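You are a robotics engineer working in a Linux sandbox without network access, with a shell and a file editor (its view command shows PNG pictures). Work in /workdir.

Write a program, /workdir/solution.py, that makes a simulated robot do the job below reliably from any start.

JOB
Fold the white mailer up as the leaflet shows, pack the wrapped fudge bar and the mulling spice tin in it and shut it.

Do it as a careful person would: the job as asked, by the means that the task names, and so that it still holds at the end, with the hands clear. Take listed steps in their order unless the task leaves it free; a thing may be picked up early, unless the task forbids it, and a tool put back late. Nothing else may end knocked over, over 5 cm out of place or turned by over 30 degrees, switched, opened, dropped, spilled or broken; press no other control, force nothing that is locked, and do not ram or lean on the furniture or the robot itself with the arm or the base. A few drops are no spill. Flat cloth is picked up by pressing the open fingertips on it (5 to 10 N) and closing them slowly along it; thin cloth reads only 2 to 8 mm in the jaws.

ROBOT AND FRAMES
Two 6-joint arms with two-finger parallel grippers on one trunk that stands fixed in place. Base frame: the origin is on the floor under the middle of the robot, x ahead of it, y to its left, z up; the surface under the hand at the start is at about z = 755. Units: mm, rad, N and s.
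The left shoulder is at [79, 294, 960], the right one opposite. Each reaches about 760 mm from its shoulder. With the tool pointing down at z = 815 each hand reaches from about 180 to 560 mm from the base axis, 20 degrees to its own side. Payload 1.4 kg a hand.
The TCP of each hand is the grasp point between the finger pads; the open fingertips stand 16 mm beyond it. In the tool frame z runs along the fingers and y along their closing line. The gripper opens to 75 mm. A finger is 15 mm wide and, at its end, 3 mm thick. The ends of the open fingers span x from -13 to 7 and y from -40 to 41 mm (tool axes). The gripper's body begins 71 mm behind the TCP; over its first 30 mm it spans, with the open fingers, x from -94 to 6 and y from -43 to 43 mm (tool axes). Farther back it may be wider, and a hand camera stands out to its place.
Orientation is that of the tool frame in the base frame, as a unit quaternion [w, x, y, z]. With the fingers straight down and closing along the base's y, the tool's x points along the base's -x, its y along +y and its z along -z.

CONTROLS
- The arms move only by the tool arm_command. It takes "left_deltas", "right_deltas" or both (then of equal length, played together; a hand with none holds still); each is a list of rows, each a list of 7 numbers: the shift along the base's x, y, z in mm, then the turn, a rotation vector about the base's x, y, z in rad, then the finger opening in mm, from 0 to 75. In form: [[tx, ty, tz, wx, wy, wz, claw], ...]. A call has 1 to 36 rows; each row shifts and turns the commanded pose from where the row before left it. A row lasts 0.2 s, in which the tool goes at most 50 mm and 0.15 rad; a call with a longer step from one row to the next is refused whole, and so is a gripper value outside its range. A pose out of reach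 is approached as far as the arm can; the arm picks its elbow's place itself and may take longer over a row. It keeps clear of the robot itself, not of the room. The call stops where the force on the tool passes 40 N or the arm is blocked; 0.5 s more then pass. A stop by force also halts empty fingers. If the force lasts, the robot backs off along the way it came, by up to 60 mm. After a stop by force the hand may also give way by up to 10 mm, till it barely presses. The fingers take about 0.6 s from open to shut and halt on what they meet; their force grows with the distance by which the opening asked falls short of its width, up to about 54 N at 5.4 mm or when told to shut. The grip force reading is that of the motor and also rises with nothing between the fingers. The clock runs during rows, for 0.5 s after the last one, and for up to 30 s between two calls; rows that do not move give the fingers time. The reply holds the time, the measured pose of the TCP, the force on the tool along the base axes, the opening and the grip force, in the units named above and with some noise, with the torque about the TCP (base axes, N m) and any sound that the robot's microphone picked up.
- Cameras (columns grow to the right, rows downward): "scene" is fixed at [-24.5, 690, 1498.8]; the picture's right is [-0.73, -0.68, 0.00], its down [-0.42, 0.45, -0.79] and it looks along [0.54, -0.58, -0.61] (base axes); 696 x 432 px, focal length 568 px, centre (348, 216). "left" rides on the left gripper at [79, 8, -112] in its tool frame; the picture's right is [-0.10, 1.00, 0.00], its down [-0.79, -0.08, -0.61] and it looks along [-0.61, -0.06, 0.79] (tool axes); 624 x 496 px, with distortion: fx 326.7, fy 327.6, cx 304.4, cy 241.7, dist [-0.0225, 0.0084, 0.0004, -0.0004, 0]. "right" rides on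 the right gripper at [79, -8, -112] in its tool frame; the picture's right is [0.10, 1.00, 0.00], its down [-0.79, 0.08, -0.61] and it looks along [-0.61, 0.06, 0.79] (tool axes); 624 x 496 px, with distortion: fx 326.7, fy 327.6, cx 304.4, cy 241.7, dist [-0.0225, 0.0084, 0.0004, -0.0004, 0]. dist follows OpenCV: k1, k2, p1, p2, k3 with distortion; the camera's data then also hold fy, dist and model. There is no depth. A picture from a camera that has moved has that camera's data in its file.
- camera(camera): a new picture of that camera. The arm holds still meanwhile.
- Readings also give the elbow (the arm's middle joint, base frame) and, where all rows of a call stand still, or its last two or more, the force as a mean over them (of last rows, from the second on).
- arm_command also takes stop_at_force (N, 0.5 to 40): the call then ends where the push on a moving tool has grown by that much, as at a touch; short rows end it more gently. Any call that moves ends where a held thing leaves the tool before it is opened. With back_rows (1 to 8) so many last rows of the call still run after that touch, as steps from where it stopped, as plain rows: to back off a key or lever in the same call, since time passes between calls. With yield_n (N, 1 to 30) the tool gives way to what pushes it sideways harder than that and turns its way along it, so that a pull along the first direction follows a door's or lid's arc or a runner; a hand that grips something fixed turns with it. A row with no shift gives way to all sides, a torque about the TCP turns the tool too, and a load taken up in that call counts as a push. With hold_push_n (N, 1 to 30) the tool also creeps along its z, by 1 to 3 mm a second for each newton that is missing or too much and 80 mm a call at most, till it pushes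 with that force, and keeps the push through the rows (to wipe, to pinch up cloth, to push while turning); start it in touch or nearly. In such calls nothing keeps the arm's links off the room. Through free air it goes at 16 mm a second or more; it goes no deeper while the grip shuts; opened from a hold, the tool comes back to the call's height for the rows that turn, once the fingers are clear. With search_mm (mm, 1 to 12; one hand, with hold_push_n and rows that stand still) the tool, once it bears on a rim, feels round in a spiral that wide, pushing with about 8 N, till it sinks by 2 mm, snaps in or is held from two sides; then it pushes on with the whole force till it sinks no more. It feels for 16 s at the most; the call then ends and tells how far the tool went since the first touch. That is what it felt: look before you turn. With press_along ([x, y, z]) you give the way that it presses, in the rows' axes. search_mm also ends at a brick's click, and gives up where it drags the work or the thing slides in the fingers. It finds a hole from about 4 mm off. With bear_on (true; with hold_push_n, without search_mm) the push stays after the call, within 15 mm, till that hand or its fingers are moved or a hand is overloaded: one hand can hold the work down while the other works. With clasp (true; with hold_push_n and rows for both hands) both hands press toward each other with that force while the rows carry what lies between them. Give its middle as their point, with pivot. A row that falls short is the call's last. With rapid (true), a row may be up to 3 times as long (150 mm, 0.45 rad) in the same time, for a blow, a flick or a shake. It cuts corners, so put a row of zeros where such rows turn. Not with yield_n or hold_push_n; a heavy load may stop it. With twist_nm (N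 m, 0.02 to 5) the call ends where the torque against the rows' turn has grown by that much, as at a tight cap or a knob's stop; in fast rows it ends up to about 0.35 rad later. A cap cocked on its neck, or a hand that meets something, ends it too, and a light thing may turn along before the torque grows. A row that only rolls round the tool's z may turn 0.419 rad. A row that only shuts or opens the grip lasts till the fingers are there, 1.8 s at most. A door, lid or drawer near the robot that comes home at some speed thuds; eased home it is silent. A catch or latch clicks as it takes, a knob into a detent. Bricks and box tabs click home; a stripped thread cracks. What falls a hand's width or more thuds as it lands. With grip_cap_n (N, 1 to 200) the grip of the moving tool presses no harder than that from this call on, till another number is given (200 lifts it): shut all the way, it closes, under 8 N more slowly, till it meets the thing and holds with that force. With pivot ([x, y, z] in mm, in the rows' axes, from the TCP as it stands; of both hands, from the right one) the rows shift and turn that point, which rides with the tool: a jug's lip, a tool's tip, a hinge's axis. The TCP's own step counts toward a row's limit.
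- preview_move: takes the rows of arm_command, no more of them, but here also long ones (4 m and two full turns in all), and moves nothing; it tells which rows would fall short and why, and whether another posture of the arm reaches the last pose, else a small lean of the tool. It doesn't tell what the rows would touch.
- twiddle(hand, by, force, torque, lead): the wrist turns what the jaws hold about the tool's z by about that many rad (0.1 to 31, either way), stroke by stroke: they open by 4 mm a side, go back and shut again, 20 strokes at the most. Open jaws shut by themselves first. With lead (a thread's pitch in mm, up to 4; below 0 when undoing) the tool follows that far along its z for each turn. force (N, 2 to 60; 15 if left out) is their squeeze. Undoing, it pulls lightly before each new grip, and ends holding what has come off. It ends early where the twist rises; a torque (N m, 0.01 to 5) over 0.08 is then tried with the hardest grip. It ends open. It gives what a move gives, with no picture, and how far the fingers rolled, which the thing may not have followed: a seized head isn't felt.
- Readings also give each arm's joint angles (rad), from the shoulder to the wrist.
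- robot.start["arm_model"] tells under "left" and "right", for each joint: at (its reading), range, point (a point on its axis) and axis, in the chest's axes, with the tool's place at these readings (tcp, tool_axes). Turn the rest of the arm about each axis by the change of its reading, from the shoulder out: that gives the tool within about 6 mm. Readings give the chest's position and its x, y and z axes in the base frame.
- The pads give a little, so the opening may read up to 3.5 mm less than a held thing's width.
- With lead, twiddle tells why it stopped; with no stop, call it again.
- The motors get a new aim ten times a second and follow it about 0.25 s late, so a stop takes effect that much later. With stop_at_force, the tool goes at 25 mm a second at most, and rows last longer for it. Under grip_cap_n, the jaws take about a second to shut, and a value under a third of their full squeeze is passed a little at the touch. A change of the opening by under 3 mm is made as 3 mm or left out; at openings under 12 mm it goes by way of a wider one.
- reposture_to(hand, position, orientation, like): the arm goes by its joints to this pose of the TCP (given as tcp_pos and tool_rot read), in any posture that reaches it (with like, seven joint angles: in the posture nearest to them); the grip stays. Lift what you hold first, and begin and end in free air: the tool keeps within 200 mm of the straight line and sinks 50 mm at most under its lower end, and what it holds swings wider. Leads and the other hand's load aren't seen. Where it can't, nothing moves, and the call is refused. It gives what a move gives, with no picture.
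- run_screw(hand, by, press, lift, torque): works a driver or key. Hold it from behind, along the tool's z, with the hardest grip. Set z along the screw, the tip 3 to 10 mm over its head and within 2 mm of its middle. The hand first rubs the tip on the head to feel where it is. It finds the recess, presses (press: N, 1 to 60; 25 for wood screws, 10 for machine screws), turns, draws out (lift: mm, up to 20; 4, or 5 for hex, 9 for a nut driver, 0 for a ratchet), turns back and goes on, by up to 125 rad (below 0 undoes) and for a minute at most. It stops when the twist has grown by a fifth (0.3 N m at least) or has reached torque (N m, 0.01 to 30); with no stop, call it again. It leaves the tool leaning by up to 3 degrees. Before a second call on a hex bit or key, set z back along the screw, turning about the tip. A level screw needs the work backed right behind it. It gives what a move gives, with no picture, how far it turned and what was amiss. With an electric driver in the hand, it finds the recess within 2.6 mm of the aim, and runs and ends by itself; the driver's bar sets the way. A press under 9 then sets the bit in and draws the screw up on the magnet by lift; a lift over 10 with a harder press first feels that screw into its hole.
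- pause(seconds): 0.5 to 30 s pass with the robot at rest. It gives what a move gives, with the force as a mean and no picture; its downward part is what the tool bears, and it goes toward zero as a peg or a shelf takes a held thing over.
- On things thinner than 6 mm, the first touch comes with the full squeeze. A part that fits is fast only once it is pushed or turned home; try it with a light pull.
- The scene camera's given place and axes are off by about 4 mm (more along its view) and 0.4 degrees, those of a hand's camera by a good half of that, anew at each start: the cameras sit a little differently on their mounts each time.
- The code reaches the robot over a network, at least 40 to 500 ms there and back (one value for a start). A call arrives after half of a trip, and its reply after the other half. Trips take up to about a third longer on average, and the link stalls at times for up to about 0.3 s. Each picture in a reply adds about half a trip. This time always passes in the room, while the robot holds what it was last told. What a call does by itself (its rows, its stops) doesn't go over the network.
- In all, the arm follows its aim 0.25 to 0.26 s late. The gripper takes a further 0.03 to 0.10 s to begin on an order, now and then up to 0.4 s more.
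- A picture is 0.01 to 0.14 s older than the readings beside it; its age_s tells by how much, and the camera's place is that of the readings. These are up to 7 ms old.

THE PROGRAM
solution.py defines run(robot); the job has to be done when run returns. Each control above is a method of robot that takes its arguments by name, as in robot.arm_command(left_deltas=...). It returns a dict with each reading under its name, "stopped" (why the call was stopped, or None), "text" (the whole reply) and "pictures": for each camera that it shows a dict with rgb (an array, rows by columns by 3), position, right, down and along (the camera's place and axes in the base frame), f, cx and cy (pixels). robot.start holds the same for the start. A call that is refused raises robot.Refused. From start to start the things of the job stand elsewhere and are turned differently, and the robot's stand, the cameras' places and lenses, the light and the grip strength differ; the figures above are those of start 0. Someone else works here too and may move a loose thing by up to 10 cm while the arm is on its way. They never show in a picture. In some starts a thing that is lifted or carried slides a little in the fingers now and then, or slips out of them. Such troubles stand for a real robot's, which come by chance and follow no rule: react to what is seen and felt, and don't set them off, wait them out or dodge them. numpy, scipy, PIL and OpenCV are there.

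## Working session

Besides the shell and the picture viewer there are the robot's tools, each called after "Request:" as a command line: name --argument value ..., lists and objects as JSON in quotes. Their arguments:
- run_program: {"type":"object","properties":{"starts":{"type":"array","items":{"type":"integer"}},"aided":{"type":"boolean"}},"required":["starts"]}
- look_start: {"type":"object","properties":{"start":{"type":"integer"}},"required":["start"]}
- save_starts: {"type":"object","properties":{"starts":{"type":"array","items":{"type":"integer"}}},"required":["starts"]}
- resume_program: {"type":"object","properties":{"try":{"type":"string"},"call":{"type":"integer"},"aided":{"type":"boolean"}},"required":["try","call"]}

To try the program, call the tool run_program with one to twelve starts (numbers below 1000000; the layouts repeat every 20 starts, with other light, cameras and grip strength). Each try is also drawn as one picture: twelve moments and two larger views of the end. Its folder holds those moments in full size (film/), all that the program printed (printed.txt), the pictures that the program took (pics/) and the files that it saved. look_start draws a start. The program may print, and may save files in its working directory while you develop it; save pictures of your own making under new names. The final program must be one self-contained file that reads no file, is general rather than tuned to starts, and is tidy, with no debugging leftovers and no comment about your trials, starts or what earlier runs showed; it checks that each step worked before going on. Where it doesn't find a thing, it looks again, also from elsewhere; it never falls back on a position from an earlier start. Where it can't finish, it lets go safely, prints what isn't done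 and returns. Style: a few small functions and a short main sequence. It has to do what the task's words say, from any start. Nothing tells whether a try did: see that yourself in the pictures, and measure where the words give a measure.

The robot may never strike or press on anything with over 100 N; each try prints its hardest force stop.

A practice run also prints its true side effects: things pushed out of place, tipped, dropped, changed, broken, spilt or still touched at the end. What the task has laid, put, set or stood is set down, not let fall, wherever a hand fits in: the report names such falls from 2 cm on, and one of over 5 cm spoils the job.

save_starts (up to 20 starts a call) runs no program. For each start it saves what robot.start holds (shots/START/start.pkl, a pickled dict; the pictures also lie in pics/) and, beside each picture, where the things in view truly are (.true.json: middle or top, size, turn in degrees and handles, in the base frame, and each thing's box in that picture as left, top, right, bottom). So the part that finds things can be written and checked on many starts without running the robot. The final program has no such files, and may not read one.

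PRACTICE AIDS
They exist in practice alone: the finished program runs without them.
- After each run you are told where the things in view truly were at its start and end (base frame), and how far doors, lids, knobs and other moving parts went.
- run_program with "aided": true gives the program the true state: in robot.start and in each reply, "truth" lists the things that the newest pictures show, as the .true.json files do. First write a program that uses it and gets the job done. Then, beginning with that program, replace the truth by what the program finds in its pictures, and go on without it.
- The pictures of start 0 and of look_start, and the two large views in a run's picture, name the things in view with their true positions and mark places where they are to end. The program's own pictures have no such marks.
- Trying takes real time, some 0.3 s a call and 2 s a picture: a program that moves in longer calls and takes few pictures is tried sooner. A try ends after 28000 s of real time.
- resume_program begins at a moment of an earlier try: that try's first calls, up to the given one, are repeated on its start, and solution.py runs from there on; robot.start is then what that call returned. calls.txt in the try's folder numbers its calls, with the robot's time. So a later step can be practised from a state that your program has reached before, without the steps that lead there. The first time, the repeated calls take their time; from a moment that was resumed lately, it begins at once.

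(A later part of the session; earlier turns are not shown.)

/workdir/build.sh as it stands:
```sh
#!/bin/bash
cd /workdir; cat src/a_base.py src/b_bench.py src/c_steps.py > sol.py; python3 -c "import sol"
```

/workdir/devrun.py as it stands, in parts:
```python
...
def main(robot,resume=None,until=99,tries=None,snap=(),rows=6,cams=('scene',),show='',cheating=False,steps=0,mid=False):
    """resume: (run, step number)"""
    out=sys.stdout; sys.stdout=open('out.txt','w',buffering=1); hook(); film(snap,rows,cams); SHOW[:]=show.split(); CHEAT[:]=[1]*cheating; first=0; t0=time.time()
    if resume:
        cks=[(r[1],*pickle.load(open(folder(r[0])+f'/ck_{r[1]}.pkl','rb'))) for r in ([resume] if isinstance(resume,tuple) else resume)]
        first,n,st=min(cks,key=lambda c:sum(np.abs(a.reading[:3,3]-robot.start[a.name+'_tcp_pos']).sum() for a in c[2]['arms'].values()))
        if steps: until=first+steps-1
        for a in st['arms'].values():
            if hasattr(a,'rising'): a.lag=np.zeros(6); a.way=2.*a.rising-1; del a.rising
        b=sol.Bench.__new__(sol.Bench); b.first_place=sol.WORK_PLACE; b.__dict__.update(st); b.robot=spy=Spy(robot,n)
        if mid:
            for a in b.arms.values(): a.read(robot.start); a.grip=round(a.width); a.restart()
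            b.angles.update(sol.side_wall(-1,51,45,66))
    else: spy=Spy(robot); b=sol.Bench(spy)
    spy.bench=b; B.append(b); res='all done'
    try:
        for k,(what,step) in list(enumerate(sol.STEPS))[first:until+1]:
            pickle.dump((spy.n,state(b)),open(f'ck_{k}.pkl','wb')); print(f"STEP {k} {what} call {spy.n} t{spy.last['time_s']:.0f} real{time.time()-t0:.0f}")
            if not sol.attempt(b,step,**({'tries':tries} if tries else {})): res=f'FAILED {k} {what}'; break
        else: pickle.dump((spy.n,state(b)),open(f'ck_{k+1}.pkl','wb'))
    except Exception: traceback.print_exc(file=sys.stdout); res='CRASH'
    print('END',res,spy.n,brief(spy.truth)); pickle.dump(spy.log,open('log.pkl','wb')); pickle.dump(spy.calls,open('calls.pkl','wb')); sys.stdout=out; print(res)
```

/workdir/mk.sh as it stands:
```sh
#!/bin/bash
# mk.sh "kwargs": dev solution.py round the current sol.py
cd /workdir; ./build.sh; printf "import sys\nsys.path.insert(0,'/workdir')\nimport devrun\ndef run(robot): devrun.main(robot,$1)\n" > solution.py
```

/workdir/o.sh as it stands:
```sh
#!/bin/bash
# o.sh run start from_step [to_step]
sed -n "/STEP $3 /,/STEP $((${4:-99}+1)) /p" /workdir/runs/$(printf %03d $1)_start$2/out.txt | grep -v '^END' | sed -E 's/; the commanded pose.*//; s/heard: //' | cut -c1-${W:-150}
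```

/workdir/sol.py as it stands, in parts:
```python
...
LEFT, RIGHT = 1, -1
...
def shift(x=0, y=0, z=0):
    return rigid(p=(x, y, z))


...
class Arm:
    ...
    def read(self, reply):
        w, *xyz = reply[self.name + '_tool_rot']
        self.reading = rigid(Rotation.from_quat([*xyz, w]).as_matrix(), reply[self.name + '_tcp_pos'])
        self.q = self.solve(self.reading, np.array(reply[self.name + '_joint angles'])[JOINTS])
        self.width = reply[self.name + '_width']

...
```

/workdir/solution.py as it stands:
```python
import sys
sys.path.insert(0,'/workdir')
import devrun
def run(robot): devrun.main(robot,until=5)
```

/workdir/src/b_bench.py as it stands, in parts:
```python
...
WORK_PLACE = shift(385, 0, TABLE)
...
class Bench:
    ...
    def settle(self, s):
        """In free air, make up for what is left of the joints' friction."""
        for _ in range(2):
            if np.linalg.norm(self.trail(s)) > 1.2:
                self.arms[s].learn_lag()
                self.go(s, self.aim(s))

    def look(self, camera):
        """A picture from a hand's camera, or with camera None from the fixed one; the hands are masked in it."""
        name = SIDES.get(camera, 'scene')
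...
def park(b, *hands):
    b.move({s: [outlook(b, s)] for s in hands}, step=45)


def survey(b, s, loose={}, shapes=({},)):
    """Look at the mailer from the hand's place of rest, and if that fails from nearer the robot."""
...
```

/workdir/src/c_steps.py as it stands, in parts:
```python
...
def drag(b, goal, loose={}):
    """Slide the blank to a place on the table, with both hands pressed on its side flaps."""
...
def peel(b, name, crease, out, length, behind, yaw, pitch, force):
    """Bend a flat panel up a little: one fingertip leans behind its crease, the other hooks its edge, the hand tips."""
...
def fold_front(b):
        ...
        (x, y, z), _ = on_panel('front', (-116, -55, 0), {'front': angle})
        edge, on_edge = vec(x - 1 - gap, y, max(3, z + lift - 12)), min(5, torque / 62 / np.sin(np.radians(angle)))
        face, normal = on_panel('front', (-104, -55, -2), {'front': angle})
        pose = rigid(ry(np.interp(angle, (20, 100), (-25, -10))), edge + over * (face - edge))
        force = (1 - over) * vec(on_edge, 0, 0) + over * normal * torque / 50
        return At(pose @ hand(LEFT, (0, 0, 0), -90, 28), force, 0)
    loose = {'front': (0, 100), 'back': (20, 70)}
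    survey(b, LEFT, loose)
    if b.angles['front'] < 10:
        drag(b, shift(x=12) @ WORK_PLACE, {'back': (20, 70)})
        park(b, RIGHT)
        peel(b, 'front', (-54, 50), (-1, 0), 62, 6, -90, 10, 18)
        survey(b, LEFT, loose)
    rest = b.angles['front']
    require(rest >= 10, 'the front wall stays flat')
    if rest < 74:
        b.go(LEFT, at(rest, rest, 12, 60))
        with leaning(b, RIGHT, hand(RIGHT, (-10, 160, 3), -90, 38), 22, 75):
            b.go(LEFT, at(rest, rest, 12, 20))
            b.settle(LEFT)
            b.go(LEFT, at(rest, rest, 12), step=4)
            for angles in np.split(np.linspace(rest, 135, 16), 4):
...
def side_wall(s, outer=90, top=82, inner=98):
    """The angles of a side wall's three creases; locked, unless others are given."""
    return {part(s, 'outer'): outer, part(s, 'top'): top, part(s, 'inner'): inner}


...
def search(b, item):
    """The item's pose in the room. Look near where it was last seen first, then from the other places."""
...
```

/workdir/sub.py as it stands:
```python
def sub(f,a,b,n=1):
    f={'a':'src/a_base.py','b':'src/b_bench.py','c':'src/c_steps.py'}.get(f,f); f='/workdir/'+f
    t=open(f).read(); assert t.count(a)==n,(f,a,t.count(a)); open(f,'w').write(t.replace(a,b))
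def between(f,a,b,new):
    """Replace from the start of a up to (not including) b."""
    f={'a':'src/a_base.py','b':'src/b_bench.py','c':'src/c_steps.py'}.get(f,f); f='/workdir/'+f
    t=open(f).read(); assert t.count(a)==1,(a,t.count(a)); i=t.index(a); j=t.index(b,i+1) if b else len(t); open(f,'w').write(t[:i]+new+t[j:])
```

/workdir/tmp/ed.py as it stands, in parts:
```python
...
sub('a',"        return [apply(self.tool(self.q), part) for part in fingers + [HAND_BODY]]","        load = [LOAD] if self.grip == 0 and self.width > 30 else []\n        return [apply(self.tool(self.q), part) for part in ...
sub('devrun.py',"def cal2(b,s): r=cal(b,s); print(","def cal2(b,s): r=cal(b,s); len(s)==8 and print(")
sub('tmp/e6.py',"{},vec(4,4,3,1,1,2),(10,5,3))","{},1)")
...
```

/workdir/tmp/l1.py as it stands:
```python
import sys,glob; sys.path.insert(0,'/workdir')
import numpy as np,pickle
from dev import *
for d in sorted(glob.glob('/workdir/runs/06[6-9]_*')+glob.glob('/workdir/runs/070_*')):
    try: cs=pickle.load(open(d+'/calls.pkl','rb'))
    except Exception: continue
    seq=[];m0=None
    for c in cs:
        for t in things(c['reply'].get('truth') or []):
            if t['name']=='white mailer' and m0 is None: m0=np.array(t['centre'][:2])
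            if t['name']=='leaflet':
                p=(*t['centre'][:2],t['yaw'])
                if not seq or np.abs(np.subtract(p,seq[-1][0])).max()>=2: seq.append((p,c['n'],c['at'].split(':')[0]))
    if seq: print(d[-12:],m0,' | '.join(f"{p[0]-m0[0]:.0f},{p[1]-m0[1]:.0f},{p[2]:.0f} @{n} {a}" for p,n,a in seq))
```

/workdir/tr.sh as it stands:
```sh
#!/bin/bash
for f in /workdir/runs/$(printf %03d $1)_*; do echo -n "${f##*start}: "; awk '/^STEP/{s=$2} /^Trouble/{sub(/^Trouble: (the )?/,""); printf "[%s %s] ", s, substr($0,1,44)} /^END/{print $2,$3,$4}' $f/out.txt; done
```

Request:
run_program --starts '[208,235,238,222]' --aided true

```text
start 208: the program ran to its end; ended at 389 s after 183 calls; force stops 0; side effects: none; picture: runs/074_start208/film.png
truly, at the start (base frame, mm): white mailer middle [275.0, 30.0, 756.0], turned -90.0 degrees; wrapped fudge bar middle [434.0, 368.0, 764.0], turned 168.0 degrees; white mailer inside top [279.0, 30.0, 758.0], turned -90.0 degrees; mulling spice tin middle [404.0, -239.0, 764.0], turned -93.0 degrees; white mailer left inner wall middle [275.0, 216.0, 756.0], turned to 0.0 degrees (shut 90.0, open 0.0); white mailer right inner wall middle [275.0, -156.0, 756.0], turned to 0.0 degrees (shut 90.0, open 0.0); white mailer left wall top middle [275.0, 183.0, 756.0], turned to 0.0 degrees (shut 90.0, open 0.0); white mailer right wall top middle [275.0, -123.0, 756.0], turned to 0.0 degrees (shut 90.0, open 0.0); white mailer left outer wall middle [275.0, 149.0, 756.0], turned to -0.0 degrees (shut 90.0, open 0.0); white mailer left front ear middle [192.0, 139.0, 756.0], turned to -0.0 degrees (shut 90.0, open 0.0); white mailer right outer wall middle [275.0, -89.0, 756.0], turned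 to -0.0 degrees (shut 90.0, open 0.0); white mailer left back ear middle [358.0, 139.0, 756.0], turned to 0.0 degrees (shut 90.0, open 0.0); white mailer right back ear middle [358.0, -79.0, 756.0], turned to 0.0 degrees (shut 90.0, open 0.0); white mailer right front ear middle [192.0, -79.0, 756.0], turned to -0.0 degrees (shut 90.0, open 0.0)
truly, at the end (base frame, mm): white mailer middle [343.0, 6.0, 757.0], turned -89.0 degrees; wrapped fudge bar middle [434.0, 368.0, 764.0], turned 168.0 degrees; white mailer inside top [347.0, 6.0, 758.0], turned -89.0 degrees; mulling spice tin middle [411.0, -338.0, 764.0], turned -94.0 degrees; white mailer left lid wing middle [388.0, 105.0, 870.0], turned to 19.3 degrees (shut 90.0, open 0.0); white mailer right lid wing middle [400.0, -92.0, 870.0], turned to -0.9 degrees (shut 90.0, open 0.0); white mailer left inner wall middle [339.0, 192.0, 757.0], turned to 0.1 degrees (shut 90.0, open 0.0); white mailer tuck flap middle [398.0, 7.0, 949.0], turned to -1.1 degrees (shut 90.0, open 0.0); white mailer right inner wall middle [346.0, -180.0, 757.0], turned to 0.6 degrees (shut 90.0, open 0.0); white mailer left front ear middle [276.0, 113.0, 784.0], turned to -12.6 degrees (shut 90.0, open 0.0); white mailer right front ear middle [280.0, -103.0, 784.0], turned to -12.6 degrees (shut 90.0, open 0.0); white mailer left wall top middle [339.0, 159.0, 757.0], turned to -0.1 degrees (shut 90.0, open 0.0); white mailer left back ear middle [401.0, 115.0, 785.0], turned to -15.6 degrees (shut 90.0, open 0.0); white mailer right wall top middle [346.0, -147.0, 757.0], turned to -0.6 degrees (shut 90.0, open 0.0); white mailer right back ear middle [406.0, -100.0, 785.0], turned to -15.6 degrees (shut 90.0, open 0.0); white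 mailer left outer wall middle [340.0, 125.0, 757.0], turned to 0.0 degrees (shut 90.0, open 0.0)
truly, parts that move: white mailer left inner wall turns from 90 (shut) to 0 (open) degrees: 0 at the start, 0 to 0.1 on the way, 0.1 at the end; white mailer right inner wall turns from 90 (shut) to 0 (open) degrees: 0 at the start, 0 to 2 on the way, 0.6 at the end; white mailer left wall top turns from 90 (shut) to 0 (open) degrees: 0 at the start, -0.1 to 0 on the way, -0.1 at the end; white mailer right wall top turns from 90 (shut) to 0 (open) degrees: 0 at the start, -0.6 to 2.1 on the way, -0.6 at the end; white mailer left outer wall turns from 90 (shut) to 0 (open) degrees: -0 at the start, -0.1 to 0.7 on the way, 0 at the end; white mailer left front ear turns from 90 (shut) to 0 (open) degrees: -0 at the start, -28.1 to 0.1 on the way, -12.6 at the end; white mailer right outer wall turns from 90 (shut) to 0 (open) degrees: -0 at the start, -0.5 to 2.6 on the way, 0.1 at the end; white mailer left back ear turns from 90 (shut) to 0 (open) degrees: 0 at the start, -33.1 to 0.5 on the way, -15.6 at the end
all done

start 235: the program ran to its end; ended at 354 s after 177 calls; force stops 0; side effects: none; picture: runs/074_start235/film.png
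truly, at the start (base frame, mm): white mailer middle [275.0, 80.0, 756.0], turned -90.0 degrees; wrapped fudge bar middle [384.0, 406.0, 764.0], turned -44.0 degrees; white mailer inside top [279.0, 80.0, 758.0], turned -90.0 degrees; mulling spice tin middle [430.0, -225.0, 764.0], turned 97.0 degrees; white mailer right wall top middle [275.0, -73.0, 756.0], turned to 0.0 degrees (shut 90.0, open 0.0); white mailer right inner wall middle [275.0, -106.0, 756.0], turned to 0.0 degrees (shut 90.0, open 0.0); white mailer right outer wall middle [275.0, -39.0, 756.0], turned to -0.0 degrees (shut 90.0, open 0.0); white mailer right front ear middle [192.0, -29.0, 756.0], turned to -0.0 degrees (shut 90.0, open 0.0); white mailer right back ear middle [358.0, -29.0, 756.0], turned to 0.0 degrees (shut 90.0, open 0.0); white mailer left wall top middle [275.0, 233.0, 756.0], turned to 0.0 degrees (shut 90.0, open 0.0); white mailer left inner wall middle [275.0, 266.0, 756.0], turned to 0.0 degrees (shut 90.0, open 0.0); white mailer left outer wall middle [275.0, 199.0, 756.0], turned to -0.0 degrees (shut 90.0, open 0.0); white mailer left back ear middle [358.0, 189.0, 756.0], turned to 0.0 degrees (shut 90.0, open 0.0); white mailer left front ear middle [192.0, 189.0, 756.0], turned to -0.0 degrees (shut 90.0, open 0.0); white mailer front wall middle [191.0, 80.0, 756.0], turned to 0.0 degrees (shut 90.0, open 0.0); white mailer right lid wing middle [443.0, -19.0, 756.0], turned to 0.0 degrees (shut 90.0, open 0.0)
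truly, at the end (base frame, mm): white mailer middle [339.0, 6.0, 757.0], turned -88.0 degrees; wrapped fudge bar middle [384.0, 406.0, 764.0], turned -44.0 degrees; white mailer inside top [343.0, 6.0, 758.0], turned -88.0 degrees; mulling spice tin middle [430.0, -353.0, 764.0], turned 76.0 degrees; white mailer left lid wing middle [382.0, 106.0, 870.0], turned to 19.4 degrees (shut 90.0, open 0.0); white mailer right lid wing middle [398.0, -91.0, 870.0], turned to -0.9 degrees (shut 90.0, open 0.0); white mailer left inner wall middle [331.0, 192.0, 757.0], turned to -0.1 degrees (shut 90.0, open 0.0); white mailer tuck flap middle [394.0, 8.0, 949.0], turned to -1.1 degrees (shut 90.0, open 0.0); white mailer right inner wall middle [347.0, -180.0, 756.0], turned to 0.5 degrees (shut 90.0, open 0.0); white mailer left back ear middle [396.0, 116.0, 786.0], turned to -16.6 degrees (shut 90.0, open 0.0); white mailer right front ear middle [279.0, -105.0, 784.0], turned to -13.7 degrees (shut 90.0, open 0.0); white mailer left front ear middle [270.0, 111.0, 784.0], turned to -13.7 degrees (shut 90.0, open 0.0); white mailer left wall top middle [333.0, 158.0, 757.0], turned to 0.1 degrees (shut 90.0, open 0.0); white mailer right wall top middle [346.0, -147.0, 757.0], turned to -0.6 degrees (shut 90.0, open 0.0); white mailer right back ear middle [405.0, -99.0, 786.0], turned to -16.6 degrees (shut 90.0, open 0.0); white mailer left outer wall middle [334.0, 125.0, 757.0], turned to 0.0 degrees (shut 90.0, open 0.0)
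truly, parts that move: white mailer right wall top turns from 90 (shut) to 0 (open) degrees: 0 at the start, -0.9 to 2.8 on the way, -0.6 at the end; white mailer right inner wall turns from 90 (shut) to 0 (open) degrees: 0 at the start, 0 to 2.6 on the way, 0.5 at the end; white mailer right outer wall turns from 90 (shut) to 0 (open) degrees: -0 at the start, -1.6 to 2.7 on the way, 0.1 at the end; white mailer right front ear turns from 90 (shut) to 0 (open) degrees: -0 at the start, -30.2 to 0.1 on the way, -13.7 at the end; white mailer right back ear turns from 90 (shut) to 0 (open) degrees: 0 at the start, -35.3 to 0.2 on the way, -16.6 at the end; white mailer left wall top turns from 90 (shut) to 0 (open) degrees: 0 at the start, -0.1 to 0.1 on the way, 0.1 at the end; white mailer left inner wall turns from 90 (shut) to 0 (open) degrees: 0 at the start, -0.1 to 0.2 on the way, -0.1 at the end; white mailer left outer wall turns from 90 (shut) to 0 (open) degrees: -0 at the start, -0 to 0.6 on the way, 0 at the end
all done

start 238: the program ran to its end; ended at 407 s after 208 calls; force stops 0; side effects: none; picture: runs/074_start238/film.png
truly, at the start (base frame, mm): white mailer middle [275.0, -70.0, 756.0], turned -90.0 degrees; wrapped fudge bar middle [369.0, 288.0, 764.0], turned 62.0 degrees; white mailer inside top [279.0, -70.0, 758.0], turned -90.0 degrees; mulling spice tin middle [405.0, -413.0, 764.0], turned -88.0 degrees; white mailer left outer wall middle [275.0, 49.0, 756.0], turned to -0.0 degrees (shut 90.0, open 0.0); white mailer left wall top middle [275.0, 83.0, 756.0], turned to 0.0 degrees (shut 90.0, open 0.0); white mailer left inner wall middle [275.0, 116.0, 756.0], turned to 0.0 degrees (shut 90.0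, open 0.0); white mailer left back ear middle [358.0, 39.0, 756.0], turned to 0.0 degrees (shut 90.0, open 0.0); white mailer left front ear middle [192.0, 39.0, 756.0], turned to -0.0 degrees (shut 90.0, open 0.0); white mailer back wall middle [360.0, -70.0, 756.0], turned to -0.0 degrees (shut 90.0, open 0.0); white mailer front wall middle [191.0, -70.0, 756.0], turned to 0.0 degrees (shut 90.0, open 0.0); white mailer left lid wing middle [443.0, 29.0, 756.0], turned to 0.0 degrees (shut 90.0, open 0.0); white mailer lid middle [442.0, -70.0, 756.0], turned to -0.0 degrees (shut 90.0, open 0.0); white mailer right outer wall middle [275.0, -189.0, 756.0], turned to -0.0 degrees (shut 90.0, open 0.0); white mailer right inner wall middle [275.0, -256.0, 756.0], turned to 0.0 degrees (shut 90.0, open 0.0); white mailer right back ear middle [358.0, -179.0, 756.0], turned to 0.0 degrees (shut 90.0, open 0.0)
truly, at the end (base frame, mm): white mailer middle [342.0, -3.0, 756.0], turned -89.0 degrees; wrapped fudge bar middle [276.0, 351.0, 764.0], turned 80.0 degrees; white mailer inside top [346.0, -3.0, 758.0], turned -89.0 degrees; mulling spice tin middle [405.0, -413.0, 764.0], turned -88.0 degrees; white mailer left lid wing middle [388.0, 96.0, 870.0], turned to 17.0 degrees (shut 90.0, open 0.0); white mailer right lid wing middle [398.0, -102.0, 870.0], turned to -1.3 degrees (shut 90.0, open 0.0); white mailer left inner wall middle [339.0, 183.0, 757.0], turned to 0.1 degrees (shut 90.0, open 0.0); white mailer right inner wall middle [345.0, -189.0, 757.0], turned to 0.6 degrees (shut 90.0, open 0.0); white mailer tuck flap middle [395.0, -2.0, 949.0], turned to -1.1 degrees (shut 90.0, open 0.0); white mailer left front ear middle [278.0, 104.0, 784.0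], turned to -0.8 degrees (shut 90.0, open 0.0); white mailer right front ear middle [282.0, -113.0, 784.0], turned to -0.7 degrees (shut 90.0, open 0.0); white mailer left wall top middle [339.0, 150.0, 757.0], turned to -0.1 degrees (shut 90.0, open 0.0); white mailer left back ear middle [401.0, 106.0, 786.0], turned to -17.0 degrees (shut 90.0, open 0.0); white mailer right wall top middle [345.0, -156.0, 757.0], turned to -0.7 degrees (shut 90.0, open 0.0); white mailer right back ear middle [405.0, -110.0, 786.0], turned to -17.0 degrees (shut 90.0, open 0.0); white mailer left outer wall middle [340.0, 116.0, 757.0], turned to 0.0 degrees (shut 90.0, open 0.0)
truly, parts that move: white mailer left outer wall turns from 90 (shut) to 0 (open) degrees: -0 at the start, -0.3 to 0.6 on the way, 0 at the end; white mailer left wall top turns from 90 (shut) to 0 (open) degrees: 0 at the start, -0.1 to 0 on the way, -0.1 at the end; white mailer left inner wall turns from 90 (shut) to 0 (open) degrees: 0 at the start, 0 to 0.1 on the way, 0.1 at the end; white mailer left back ear turns from 90 (shut) to 0 (open) degrees: 0 at the start, -36.5 to 0.5 on the way, -17 at the end; white mailer left front ear turns from 90 (shut) to 0 (open) degrees: -0 at the start, -14.3 to 0.1 on the way, -0.8 at the end; white mailer back wall turns from 90 (shut) to 0 (open) degrees: -0 at the start, -0.2 to 150.5 on the way, 89.4 at the end; white mailer front wall turns from 90 (shut) to 0 (open) degrees: 0 at the start, 0 to 143.3 on the way, 84.3 at the end; white mailer left lid wing turns from 90 (shut) to 0 (open) degrees: 0 at the start, 0 to 52 on the way, 17 at the end
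all done

start 222: the program ran to its end; ended at 370 s after 193 calls; force stops 0; side effects: none; picture: runs/074_start222/film.png
truly, at the start (base frame, mm): white mailer middle [275.0, -70.0, 756.0], turned -90.0 degrees; wrapped fudge bar middle [381.0, 311.0, 764.0], turned -159.0 degrees; white mailer inside top [279.0, -70.0, 758.0], turned -90.0 degrees; mulling spice tin middle [403.0, -379.0, 764.0], turned -94.0 degrees; white mailer left inner wall middle [275.0, 116.0, 756.0], turned to 0.0 degrees (shut 90.0, open 0.0); white mailer left wall top middle [275.0, 83.0, 756.0], turned to 0.0 degrees (shut 90.0, open 0.0); white mailer left outer wall middle [275.0, 49.0, 756.0], turned to -0.0 degrees (shut 90.0, open 0.0); white mailer left back ear middle [358.0, 39.0, 756.0], turned to 0.0 degrees (shut 90.0, open 0.0); white mailer left lid wing middle [443.0, 29.0, 756.0], turned to 0.0 degrees (shut 90.0, open 0.0); white mailer left front ear middle [192.0, 39.0, 756.0], turned to -0.0 degrees (shut 90.0, open 0.0); white mailer right wall top middle [275.0, -223.0, 756.0], turned to 0.0 degrees (shut 90.0, open 0.0); white mailer right inner wall middle [275.0, -256.0, 756.0], turned to 0.0 degrees (shut 90.0, open 0.0); white mailer right outer wall middle [275.0, -189.0, 756.0], turned to -0.0 degrees (shut 90.0, open 0.0); white mailer right back ear middle [358.0, -179.0, 756.0], turned to 0.0 degrees (shut 90.0, open 0.0); white mailer back wall middle [360.0, -70.0, 756.0], turned to -0.0 degrees (shut 90.0, open 0.0); white mailer right front ear middle [192.0, -179.0, 756.0], turned to -0.0 degrees (shut 90.0, open 0.0)
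truly, at the end (base frame, mm): white mailer middle [354.0, -9.0, 757.0], turned -92.0 degrees; wrapped fudge bar middle [381.0, 311.0, 764.0], turned -159.0 degrees; white mailer inside top [358.0, -10.0, 758.0], turned -92.0 degrees; mulling spice tin middle [403.0, -379.0, 764.0], turned -94.0 degrees; white mailer right lid wing middle [405.0, -111.0, 870.0], turned to -0.2 degrees (shut 90.0, open 0.0); white mailer left lid wing middle [406.0, 87.0, 870.0], turned to 18.9 degrees (shut 90.0, open 0.0); white mailer right inner wall middle [346.0, -195.0, 756.0], turned to 0.8 degrees (shut 90.0, open 0.0); white mailer tuck flap middle [409.0, -12.0, 949.0], turned to -0.8 degrees (shut 90.0, open 0.0); white mailer left inner wall middle [362.0, 176.0, 757.0], turned to 0.0 degrees (shut 90.0, open 0.0); white mailer right front ear middle [285.0, -115.0, 784.0], turned to -8.2 degrees (shut 90.0, open 0.0); white mailer right back ear middle [410.0, -120.0, 786.0], turned to -15.0 degrees (shut 90.0, open 0.0); white mailer right wall top middle [347.0, -162.0, 757.0], turned to -0.8 degrees (shut 90.0, open 0.0); white mailer left front ear middle [294.0, 102.0, 784.0], turned to -8.7 degrees (shut 90.0, open 0.0); white mailer left wall top middle [360.0, 143.0, 757.0], turned to -0.0 degrees (shut 90.0, open 0.0); white mailer left back ear middle [419.0, 96.0, 785.0], turned to -15.0 degrees (shut 90.0, open 0.0); white mailer right outer wall middle [349.0, -128.0, 757.0], turned to 0.0 degrees (shut 90.0, open 0.0)
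truly, parts that move: white mailer left inner wall turns from 90 (shut) to 0 (open) degrees: 0 at the start, 0 to 2.9 on the way, 0 at the end; white mailer left wall top turns from 90 (shut) to 0 (open) degrees: 0 at the start, -0.3 to 1.8 on the way, -0 at the end; white mailer left outer wall turns from 90 (shut) to 0 (open) degrees: -0 at the start, -0.2 to 2.1 on the way, 0 at the end; white mailer left back ear turns from 90 (shut) to 0 (open) degrees: 0 at the start, -32.5 to 0.3 on the way, -15 at the end; white mailer left lid wing turns from 90 (shut) to 0 (open) degrees: 0 at the start, 0 to 50 on the way, 18.9 at the end; white mailer left front ear turns from 90 (shut) to 0 (open) degrees: -0 at the start, -21.4 to 0.1 on the way, -8.7 at the end; white mailer right wall top turns from 90 (shut) to 0 (open) degrees: 0 at the start, -1.3 to 3 on the way, -0.8 at the end; white mailer right inner wall turns from 90 (shut) to 0 (open) degrees: 0 at the start, 0 to 4.1 on the way, 0.8 at the end
all done
```

```bash
cd /workdir; ./tr.sh 74; sed -i 's#^for d in sorted(.*#for d in sorted(glob.glob(f"/workdir/runs/{int(sys.argv[1]):03d}_*")):#' tmp/l1.py; python3 tmp/l1.py 74; for s in 208 238; do ./o.sh 74 $s 3 5 | cut -c1-150; done
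```

```text
208: [2 spice tin is not where it was seen] [4 front wall stays flat] all done 183
222: [4 front wall does not stand] all done 193
235: all done 177
238: [3 left wing stays flat] all done 208
074_start208 [275.  30.] 415,220,-90 @30 look_on_table
074_start222 [275. -70.] 415,220,-90 @27 look_on_table
074_start235 [275.  80.] 385,228,-88 @30 look_on_table
074_start238 [275. -70.] 396,233,-88 @27 look_on_table
STEP 3 raise the lid call 47 t94 real184
 #15 49 raise_lid:951 L 0.91 0.91 M264,24,-0 d1,-1 err-11,-6,-0 h0 back=0/0
 #16 52 drag:895 L 0.93 M262,24,-0 d-2,-0 err-13,-6,-0 h-0
 #17 55 peel:926 L 0.84 M263,23,0 d1,-1 err-12,-7,0 h-1
 #18 68 raise_lid:959 L 0.96 0.95 M259,27,-1 d-4,4 err-15,-3,0 h-0 LW=15/15
 #19 79 raise_lid:970 L 0.86 0.87 M263,25,-1 d4,-2 err-11,-5,-0 h0 back=48/47 LW=25/26
STEP 4 fold the front wall up call 79 t170 real360
 #20 81 fold_front:990 L 0.86 0.86 M263,25,-1 d0,-0 err-11,-5,-0 h1 front=0/-0 back=48/47
 #21 84 drag:895 L 0.86 0.85 M261,24,-1 d-2,-1 err-13,-6,-0 h0 back=48/47
 #22 90 drag:895 L 0.20 0.24 0.90 0.90 M418,-6,-1 d21,-6 err-13,-7,0 h0 back=42/43
 #23 92 drag:895 L 0.86 0.86 M420,-4,-1 d1,2 err-11,-5,0 h1 back=42/43
 #24 98 drag:895 L 0.86 0.86 M398,-1,-0 d1,-1 err-11,-6,-0 h0 back=42/43
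 #25 101 peel:926 L 0.92 M398,-0,-0 d1,1 err-11,-5,-0 h-2
 #26 112 fold_front:995 L 0.89 0.90 M397,-0,-0 d-1,0 err-11,-5,-0 h1 front=5/4 back=42/42
Trouble: the front wall stays flat
 #27 116 fold_front:990 L 0.89 0.89 M397,-0,-0 d-0,0 err-11,-5,-0 h2 front=4/4 back=41/42
 #28 119 drag:895 L 0.82 0.83 M395,-2,-0 d-2,-2 err-13,-7,-0 h1 back=42/42
 #29 122 peel:926 L 0.90 M397,-0,-0 d2,2 err-11,-5,-0 h-1
 #30 134 fold_front:995 L 0.89 0.76 M397,1,0 d0,1 err-9,-4,0 h1 front=21/22 back=42/42
 #31 152 fold_front:1011 L 0.87 0.88 M396,0,0 d-1,-0 err-10,-5,0 h1 front=88/88 back=42/42 LFE=-12/-13 RFE=-9/-13
STEP 5 fold the back wall up call 152 t312 real661
 #32 154 fold_back:1040 L 0.87 0.87 M395,-1,0 d-1,-1 err-11,-6,0 h1 front=88/88 back=42/42
 #33 157 drag:895 L 0.82 M393,-2,-0 d-2,-1 err-13,-7,-0 h1
 #34 163 drag:895 L 0.80 0.80 M334,1,0 d-1,1 err-11,-5,0 h0
 #35 183 fold_back:1044 L 0.85 0.85 0.63 0.84 M332,1,1 d-2,-0 err-11,-5,-0 h2 front=78/79 back=89/89 LBE=-15/-16 RBE=-8/-16
STEP 3 raise the lid call 56 t96 real194
 #18 58 raise_lid:951 L 0.96 0.96 M270,-67,0 d-1,-1 err-5,3,0 h0 back=0/0
 #19 61 drag:895 L 0.95 M270,-68,0 d-1,-1 err-5,2,0 h-1
 #20 67 drag:895 L 0.96 M284,33,-0 d5,3 err-6,3,1 h-1
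 #21 70 peel:926 L 0.87 M285,35,-0 d0,2 err-5,5,1 h0
 #22 83 raise_lid:959 L 0.94 0.96 M280,35,-2 d-4,-0 err-9,8,1 h0 LW=8/8
Trouble: the left wing stays flat
 #23 91 raise_lid:951 L 0.94 0.94 M282,31,-3 d2,-4 err-7,4,0 h0 back=0/-0
 #24 94 drag:895 L 0.96 M283,30,-3 d1,-1 err-6,3,0 h-0
 #25 97 peel:926 L 0.81 0.83 M284,32,-2 d1,2 err-5,5,1 h1
 #26 110 raise_lid:959 L 0.82 0.95 M280,36,-3 d-4,4 err-9,8,1 h-0 LW=25/26
 #27 122 raise_lid:970 L 0.92 0.92 M283,32,-4 d2,-4 err-6,3,0 h0 back=48/48 LW=26/27
STEP 4 fold the front wall up call 122 t231 real494
 #28 124 fold_front:990 L 0.93 0.93 M282,33,-4 d-0,0 err-7,4,0 h0 front=1/0 back=48/48
 #29 127 drag:895 L 0.94 0.94 M283,32,-4 d1,-0 err-6,3,0 h1 back=48/48
 #30 133 drag:895 L 0.29 0.30 0.93 0.93 M419,-3,1 d22,-3 err-6,5,0 h0 back=43/43
 #31 135 drag:895 L 0.93 0.93 M421,-1,2 d2,2 err-4,7,1 h0 back=43/43
 #32 141 drag:895 L 0.91 0.91 M398,-1,-0 d1,-1 err-4,6,1 h0 back=43/43
 #33 144 peel:926 L 0.92 M398,-1,-0 d0,-0 err-4,6,1 h-1
  STOP 149 peel:932 stopped in row 4 (left hand): the held thing left the tool
 #34 156 fold_front:995 L 0.92 0.92 M396,-0,-1 d-3,1 err-5,6,0 h0 front=15/15 back=42/43
 #35 175 fold_front:1011 L 0.49 0.64 0.88 0.88 M412,4,-6 d16,4 err-6,7,0 h1 front=85/85 back=42/43 LFE=-1/-1 RFE=-1/-1
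 #36 177 fold_front:1011 L 0.92 0.91 M412,4,-6 d-0,0 err-6,7,0 h2 front=85/85 back=42/43 LFE=-1/-1 RFE=-2/-1
STEP 5 fold the back wall up call 177 t334 real727
 #37 179 fold_back:1040 L 0.91 0.91 M411,4,-6 d-1,0 err-7,7,0 h1 front=85/85 back=42/43
 #38 182 drag:895 L 0.91 M411,1,-6 d0,-3 err-7,4,0 h1
 #39 188 drag:895 L 0.85 M337,2,1 d-6,2 err-5,5,0 h1
 #40 208 fold_back:1044 L 0.91 0.90 0.71 0.89 M336,1,1 d-1,-1 err-6,4,-0 h2 front=74/74 back=89/89 LBE=-17/-17 RBE=-9/-17
```

```bash
cd /workdir; python3 - <<'EOF'
import glob,re
rows=[]
for d in sorted(glob.glob('runs/06[6-9]_*')+glob.glob('runs/07[04]_*')):
    try: t=open(d+'/out.txt').read()
    except Exception: continue
    m=re.search(r'STEP \d+ fold the front wall.*?(STEP \d+ fold the back wall.*?)(STEP|END)',t,re.S)
    if not m: continue
    a=m.group(0)[:m.start(1)-m.start(0)]
    seq=[(int(x[3]),int(x[4]),int(x[0]),int(x[1]),int(x[2])) for x in re.findall(r'fold_front:\d+ L .*? M(-?\d+),(-?\d+),(-?\d+) .*?front=(-?\d+)/(-?\d+)',a)]
    after=re.findall(r'front=(-?\d+)/(-?\d+)',m.group(1))
    rows.append((seq[1][1] if len(seq)>1 else -1,d[5:],[f'{s[0]}/{s[1]}@{s[2]},{s[4]}' for s in seq[1:]],after[-1][1] if after else None))
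rows.sort()
for r in rows: print(r[1],*r[2],'after back:',r[3])
EOF
```

```text
070_start194 4/4@408,1 4/4@409,1 13/12@410,1 88/88@413,0 after back: 79
074_start208 5/4@397,0 4/4@397,0 21/22@397,0 88/88@396,0 after back: 79
066_start136 4/5@401,0 5/5@401,0 98/20@400,0 after back: 21
068_start156 9/8@409,1 8/8@410,1 16/16@405,1 88/88@404,1 after back: 79
070_start181 10/9@404,0 15/16@444,-10 18/16@443,-10 18/16@443,-10 88/88@443,-10 after back: 80
066_start128 11/11@413,0 88/88@415,-1 after back: 84
066_start132 10/11@415,-1 88/88@414,-1 after back: 81
066_start135 11/11@402,-1 88/88@401,-1 after back: 86
069_start175 11/11@409,-1 87/88@410,-2 after back: 84
074_start222 11/11@404,-1 14/14@469,-19 14/14@468,-20 14/14@468,-19 86/86@473,-22 after back: 76
069_start173 10/12@407,3 25/27@408,4 87/87@410,2 after back: 78
066_start134 13/13@407,0 87/88@408,-1 after back: 73
067_start120 14/13@406,1 88/88@407,1 after back: 84
067_start134 14/13@403,-1 88/88@406,-2 after back: 79
070_start167 13/13@404,0 89/89@405,0 after back: 81
070_start190 14/13@410,0 88/88@411,-1 after back: 77
066_start105 14/14@413,0 88/88@414,-1 after back: 84
068_start151 15/14@400,-2 88/88@401,-2 after back: 77
069_start150 16/14@403,0 82/82@421,-5 82/82@421,-5 after back: 77
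070_start178 15/14@401,-1 87/88@402,-1 after back: 79
068_start150 16/15@403,0 88/88@404,0 after back: 80
069_start160 16/15@400,-1 88/88@400,-1 after back: 75
074_start238 15/15@396,-1 85/85@412,-6 85/85@412,-6 after back: 74
068_start157 16/16@400,0 88/88@400,0 after back: 75
068_start154 18/17@402,0 88/88@402,0 after back: 76
069_start169 17/17@397,-1 87/88@396,-1 after back: 81
066_start120 17/18@398,0 88/88@397,0 after back: 74
066_start121 16/18@403,1 88/88@401,1 after back: 71
066_start138 18/18@407,2 84/84@419,-3 after back: 83
066_start139 16/18@398,0 88/88@397,-1 after back: 83
067_start135 17/18@396,0 97/86@401,-4 after back: 78
067_start136 17/18@407,1 88/88@406,0 after back: 77
067_start139 18/18@400,0 88/88@400,0 after back: 84
068_start143 17/18@402,1 87/88@402,1 after back: 76
068_start146 17/18@403,0 88/88@403,0 after back: 83
069_start162 18/18@400,2 87/88@400,2 after back: 79
069_start165 17/18@415,1 87/88@416,1 after back: 77
069_start167 17/18@403,0 88/89@402,0 after back: 82
069_start172 17/18@404,0 88/88@403,0 after back: 84
070_start160 17/18@400,0 88/88@400,0 after back: 72
070_start162 17/18@407,1 87/88@408,1 after back: 82
070_start183 18/18@398,0 88/88@398,0 after back: 80
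070_start184 18/18@404,1 88/88@404,1 after back: 74
066_start113 18/19@398,-1 85/85@412,-5 after back: 83
066_start123 18/19@408,2 88/88@407,2 after back: 71
067_start102 19/19@406,1 88/88@406,1 after back: 81
067_start105 15/19@412,1 88/88@411,1 after back: 80
067_start113 18/19@400,0 87/87@401,0 after back: 82
067_start132 17/19@404,1 88/88@404,1 after back: 81
067_start138 18/19@400,0 88/88@399,0 after back: 80
068_start141 17/19@404,2 88/88@404,1 after back: 78
068_start144 18/19@407,2 88/88@406,2 after back: 73
068_start148 17/19@400,-1 58/59@425,-9 59/59@424,-9 59/59@424,-9 87/88@425,-9 after back: 82
069_start178 18/19@400,0 88/88@400,0 after back: 81
070_start175 17/19@403,-1 88/89@402,-1 after back: 80
074_start235 18/19@396,-1 88/89@396,-1 after back: 80
```

```bash
cd /workdir; python3 - <<'EOF'
from sub import *
sub('c','''    if b.angles['front'] < 10:
        drag(b, shift(x=12) @ WORK_PLACE, {'back': (20, 70)})
        park(b, RIGHT)
        peel(b, 'front', (-54, 50), (-1, 0), 62, 6, -90, 10, 18)
        survey(b, LEFT, loose)
''','''    for _ in range(2):
        if b.angles['front'] < 14:
            drag(b, shift(x=12) @ WORK_PLACE, {'back': (20, 70)})
            park(b, RIGHT)
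            peel(b, 'front', (-54, 50), (-1, 0), 62, 6, -90, 10, 18)
            survey(b, LEFT, loose)
''')
sub('devrun.py',"b.angles.update(sol.side_wall(-1,51,45,66))","exec(mid)")
EOF
./o.sh 74 222 4 4 | cut -c1-130; ./mk.sh "resume=[('74_222',4)],steps=1,mid='b.mailer=sol.shift(404,0,755)'"
```

```text
STEP 4 fold the front wall up call 73 t135 real308
 #18 75 fold_front:990 L 0.90 0.90 M297,37,-2 d0,0 err6,8,0 h1 front=1/-0 back=47/47
 #19 78 drag:895 L 0.92 0.92 M296,38,-2 d-1,1 err5,9,0 h0 back=48/47
 #20 84 drag:895 L 0.26 0.23 0.94 0.94 M417,-0,1 d20,-0 err8,11,0 h0 back=42/42
 #21 86 drag:895 L 0.94 0.94 M417,0,2 d0,1 err8,11,1 h1 back=42/42
 #22 92 drag:895 L 0.90 0.90 M401,-2,-0 d4,-2 err7,10,1 h0 back=42/42
 #23 95 peel:926 L 0.92 M402,-1,-0 d1,0 err8,11,1 h-0
  STOP 102 peel:932 stopped in row 3 (left hand): the held thing left the tool
 #24 109 fold_front:995 L 0.89 0.90 M404,-1,-1 d2,0 err7,11,1 h1 front=11/11 back=41/42
 #25 128 fold_front:1011 L 0.18 0.21 0.24 0.23 0.69 0.91 M469,-7,-19 d65,-5 err9,11,1 h2 front=14/14 back=45/45 LFE=1/0 RFE=-1/0
 #26 130 fold_front:1011 L 0.93 0.92 M468,-7,-20 d-1,-0 err8,11,0 h2 front=14/14 back=45/45 LFE=1/0 RFE=-1
Trouble: the front wall does not stand
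 #27 135 fold_front:990 L 0.92 0.92 M468,-5,-19 d-0,2 err8,13,1 h1 front=14/14 back=45/45
  TEXT 136 fold_front:999 he arm can: row 1 (row 1: joint 4 at its end (1 is at the shoulder); short by 11.0 mm and 0.052 rad)
 #28 154 fold_front:1011 L 0.71 0.82 M473,-5,-22 d5,2 err4,14,0 h1 front=86/86 back=46/47 LFE=-8/-8 RFE=-2/-8
STEP 5 fold the back wall up call 154 t284 real660
```

Request:
resume_program --try "074_start222" --call 109 --aided true

```text
start 222: the program ran to its end; ended at 256 s after 39 calls; force stops 0; side effects: none; picture: runs/075_start222/film.png
truly, at the start (base frame, mm): white mailer middle [275.0, -70.0, 756.0], turned -90.0 degrees; wrapped fudge bar middle [381.0, 311.0, 764.0], turned -159.0 degrees; white mailer inside top [279.0, -70.0, 758.0], turned -90.0 degrees; mulling spice tin middle [403.0, -379.0, 764.0], turned -94.0 degrees; white mailer left inner wall middle [275.0, 116.0, 756.0], turned to 0.0 degrees (shut 90.0, open 0.0); white mailer left wall top middle [275.0, 83.0, 756.0], turned to 0.0 degrees (shut 90.0, open 0.0); white mailer left outer wall middle [275.0, 49.0, 756.0], turned to -0.0 degrees (shut 90.0, open 0.0); white mailer left back ear middle [358.0, 39.0, 756.0], turned to 0.0 degrees (shut 90.0, open 0.0); white mailer left lid wing middle [443.0, 29.0, 756.0], turned to 0.0 degrees (shut 90.0, open 0.0); white mailer left front ear middle [192.0, 39.0, 756.0], turned to -0.0 degrees (shut 90.0, open 0.0); white mailer right wall top middle [275.0, -223.0, 756.0], turned to 0.0 degrees (shut 90.0, open 0.0); white mailer right inner wall middle [275.0, -256.0, 756.0], turned to 0.0 degrees (shut 90.0, open 0.0); white mailer right outer wall middle [275.0, -189.0, 756.0],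 turned to -0.0 degrees (shut 90.0, open 0.0); white mailer right back ear middle [358.0, -179.0, 756.0], turned to 0.0 degrees (shut 90.0, open 0.0); white mailer back wall middle [360.0, -70.0, 756.0], turned to -0.0 degrees (shut 90.0, open 0.0); white mailer right front ear middle [192.0, -179.0, 756.0], turned to -0.0 degrees (shut 90.0, open 0.0)
truly, at the end (base frame, mm): white mailer middle [395.0, -11.0, 757.0], turned -92.0 degrees; wrapped fudge bar middle [381.0, 311.0, 764.0], turned -159.0 degrees; white mailer inside top [399.0, -11.0, 758.0], turned -92.0 degrees; mulling spice tin middle [403.0, -379.0, 764.0], turned -94.0 degrees; white mailer right inner wall middle [389.0, -197.0, 757.0], turned to 0.9 degrees (shut 90.0, open 0.0); white mailer right front ear middle [332.0, -117.0, 785.0], turned to -12.1 degrees (shut 90.0, open 0.0); white mailer left inner wall middle [402.0, 175.0, 757.0], turned to 0.1 degrees (shut 90.0, open 0.0); white mailer left front ear middle [339.0, 99.0, 785.0], turned to -12.1 degrees (shut 90.0, open 0.0); white mailer right wall top middle [390.0, -164.0, 757.0], turned to -0.5 degrees (shut 90.0, open 0.0); white mailer left wall top middle [401.0, 142.0, 757.0], turned to -0.1 degrees (shut 90.0, open 0.0); white mailer left lid wing middle [532.0, 81.0, 839.0], turned to 24.7 degrees (shut 90.0, open 0.0); white mailer right lid wing middle [531.0, -115.0, 832.0], turned to 0.1 degrees (shut 90.0, open 0.0); white mailer right outer wall middle [391.0, -130.0, 757.0], turned to 0.0 degrees (shut 90.0, open 0.0); white mailer right back ear middle [467.0, -123.0, 776.0], turned to 0.0 degrees (shut 90.0, open 0.0); white mailer left outer wall middle [400.0, 108.0, 757.0], turned to 0.0 degrees (shut 90.0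, open 0.0); white mailer left back ear middle [475.0, 95.0, 776.0], turned to 0.3 degrees (shut 90.0, open 0.0)
truly, parts that move: white mailer left inner wall turns from 90 (shut) to 0 (open) degrees: 0 at the start, 0 to 0.1 on the way, 0.1 at the end; white mailer left wall top turns from 90 (shut) to 0 (open) degrees: 0 at the start, -0.1 to 0 on the way, -0.1 at the end; white mailer left outer wall turns from 90 (shut) to 0 (open) degrees: -0 at the start, -0 to 0.3 on the way, 0 at the end; white mailer left back ear turns from 90 (shut) to 0 (open) degrees: 0 at the start, 0 to 0.3 on the way, 0.3 at the end; white mailer left lid wing turns from 90 (shut) to 0 (open) degrees: 0 at the start, 0 to 50 on the way, 24.7 at the end; white mailer left front ear turns from 90 (shut) to 0 (open) degrees: -0 at the start, -27.8 to 0.1 on the way, -12.1 at the end; white mailer right wall top turns from 90 (shut) to 0 (open) degrees: 0 at the start, -0.7 to 0 on the way, -0.5 at the end; white mailer right inner wall turns from 90 (shut) to 0 (open) degrees: 0 at the start, 0 to 0.9 on the way, 0.9 at the end
all done
```

```bash
cd /workdir; cut -c1-150 runs/075_start222/out.txt; ./o.sh 74 208 1 2 | cut -c1-150; ./build.sh; cp -r src src_076; cp sol.py solution.py; awk 'length>120' sol.py
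```

```text
STEP 4 fold the front wall up call 73 t184 real0
 #0 75 fold_front:990 L 0.89 0.89 M405,-1,-1 d1,-1 err8,11,1 h1 front=11/11 back=41/42
 #1 78 drag:895 L 0.92 0.92 M403,-3,-1 d-2,-1 err6,9,1 h1 back=42/42
 #2 81 peel:926 L 0.91 M405,-1,-1 d2,2 err8,11,1 h-1
 #3 93 fold_front:996 L 0.88 0.88 M404,-1,-1 d-2,-0 err10,10,1 h1 front=24/26 back=42/42
 #4 112 fold_front:1012 L 0.88 0.88 M403,-1,-2 d-1,-0 err8,10,0 h1 front=88/88 back=41/42 LFE=-11/-12 RFE=-8/-12
END all done 112 M395,-11,1 y-2 t0 back=42 front=88 LFE=-12 LW=25 RFE=-12 RI=1
STEP 1 find the fudge bar call 29 t54 real109
 #9 31 look_on_table:1222 fudge bar [423. 368. 757.] y168 true [434. 368. 764.] y168.0 t0
STEP 2 find the spice tin call 32 t63 real126
 #10 34 look_on_table:1222 spice tin None true [ 404. -239.  764.] y-93.0 t0
 #11 36 look_on_table:1222 spice tin [ 387. -254.  754.] y87 true [ 404. -239.  764.] y-93.0 t0
 #12 38 pick:1301 spice tin [ 389. -249.  752.] y87 true [ 404. -239.  764.] y-93.0 t0
 #13 40 pick:1301 spice tin None true [ 411. -338.  764.] y-94.0 t0
Trouble: the spice tin is not where it was seen
 #14 46 look_on_table:1222 spice tin [ 393. -351.  758.] y86 true [ 411. -338.  764.] y-94.0 t0
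STEP 3 raise the lid call 47 t94 real184
```

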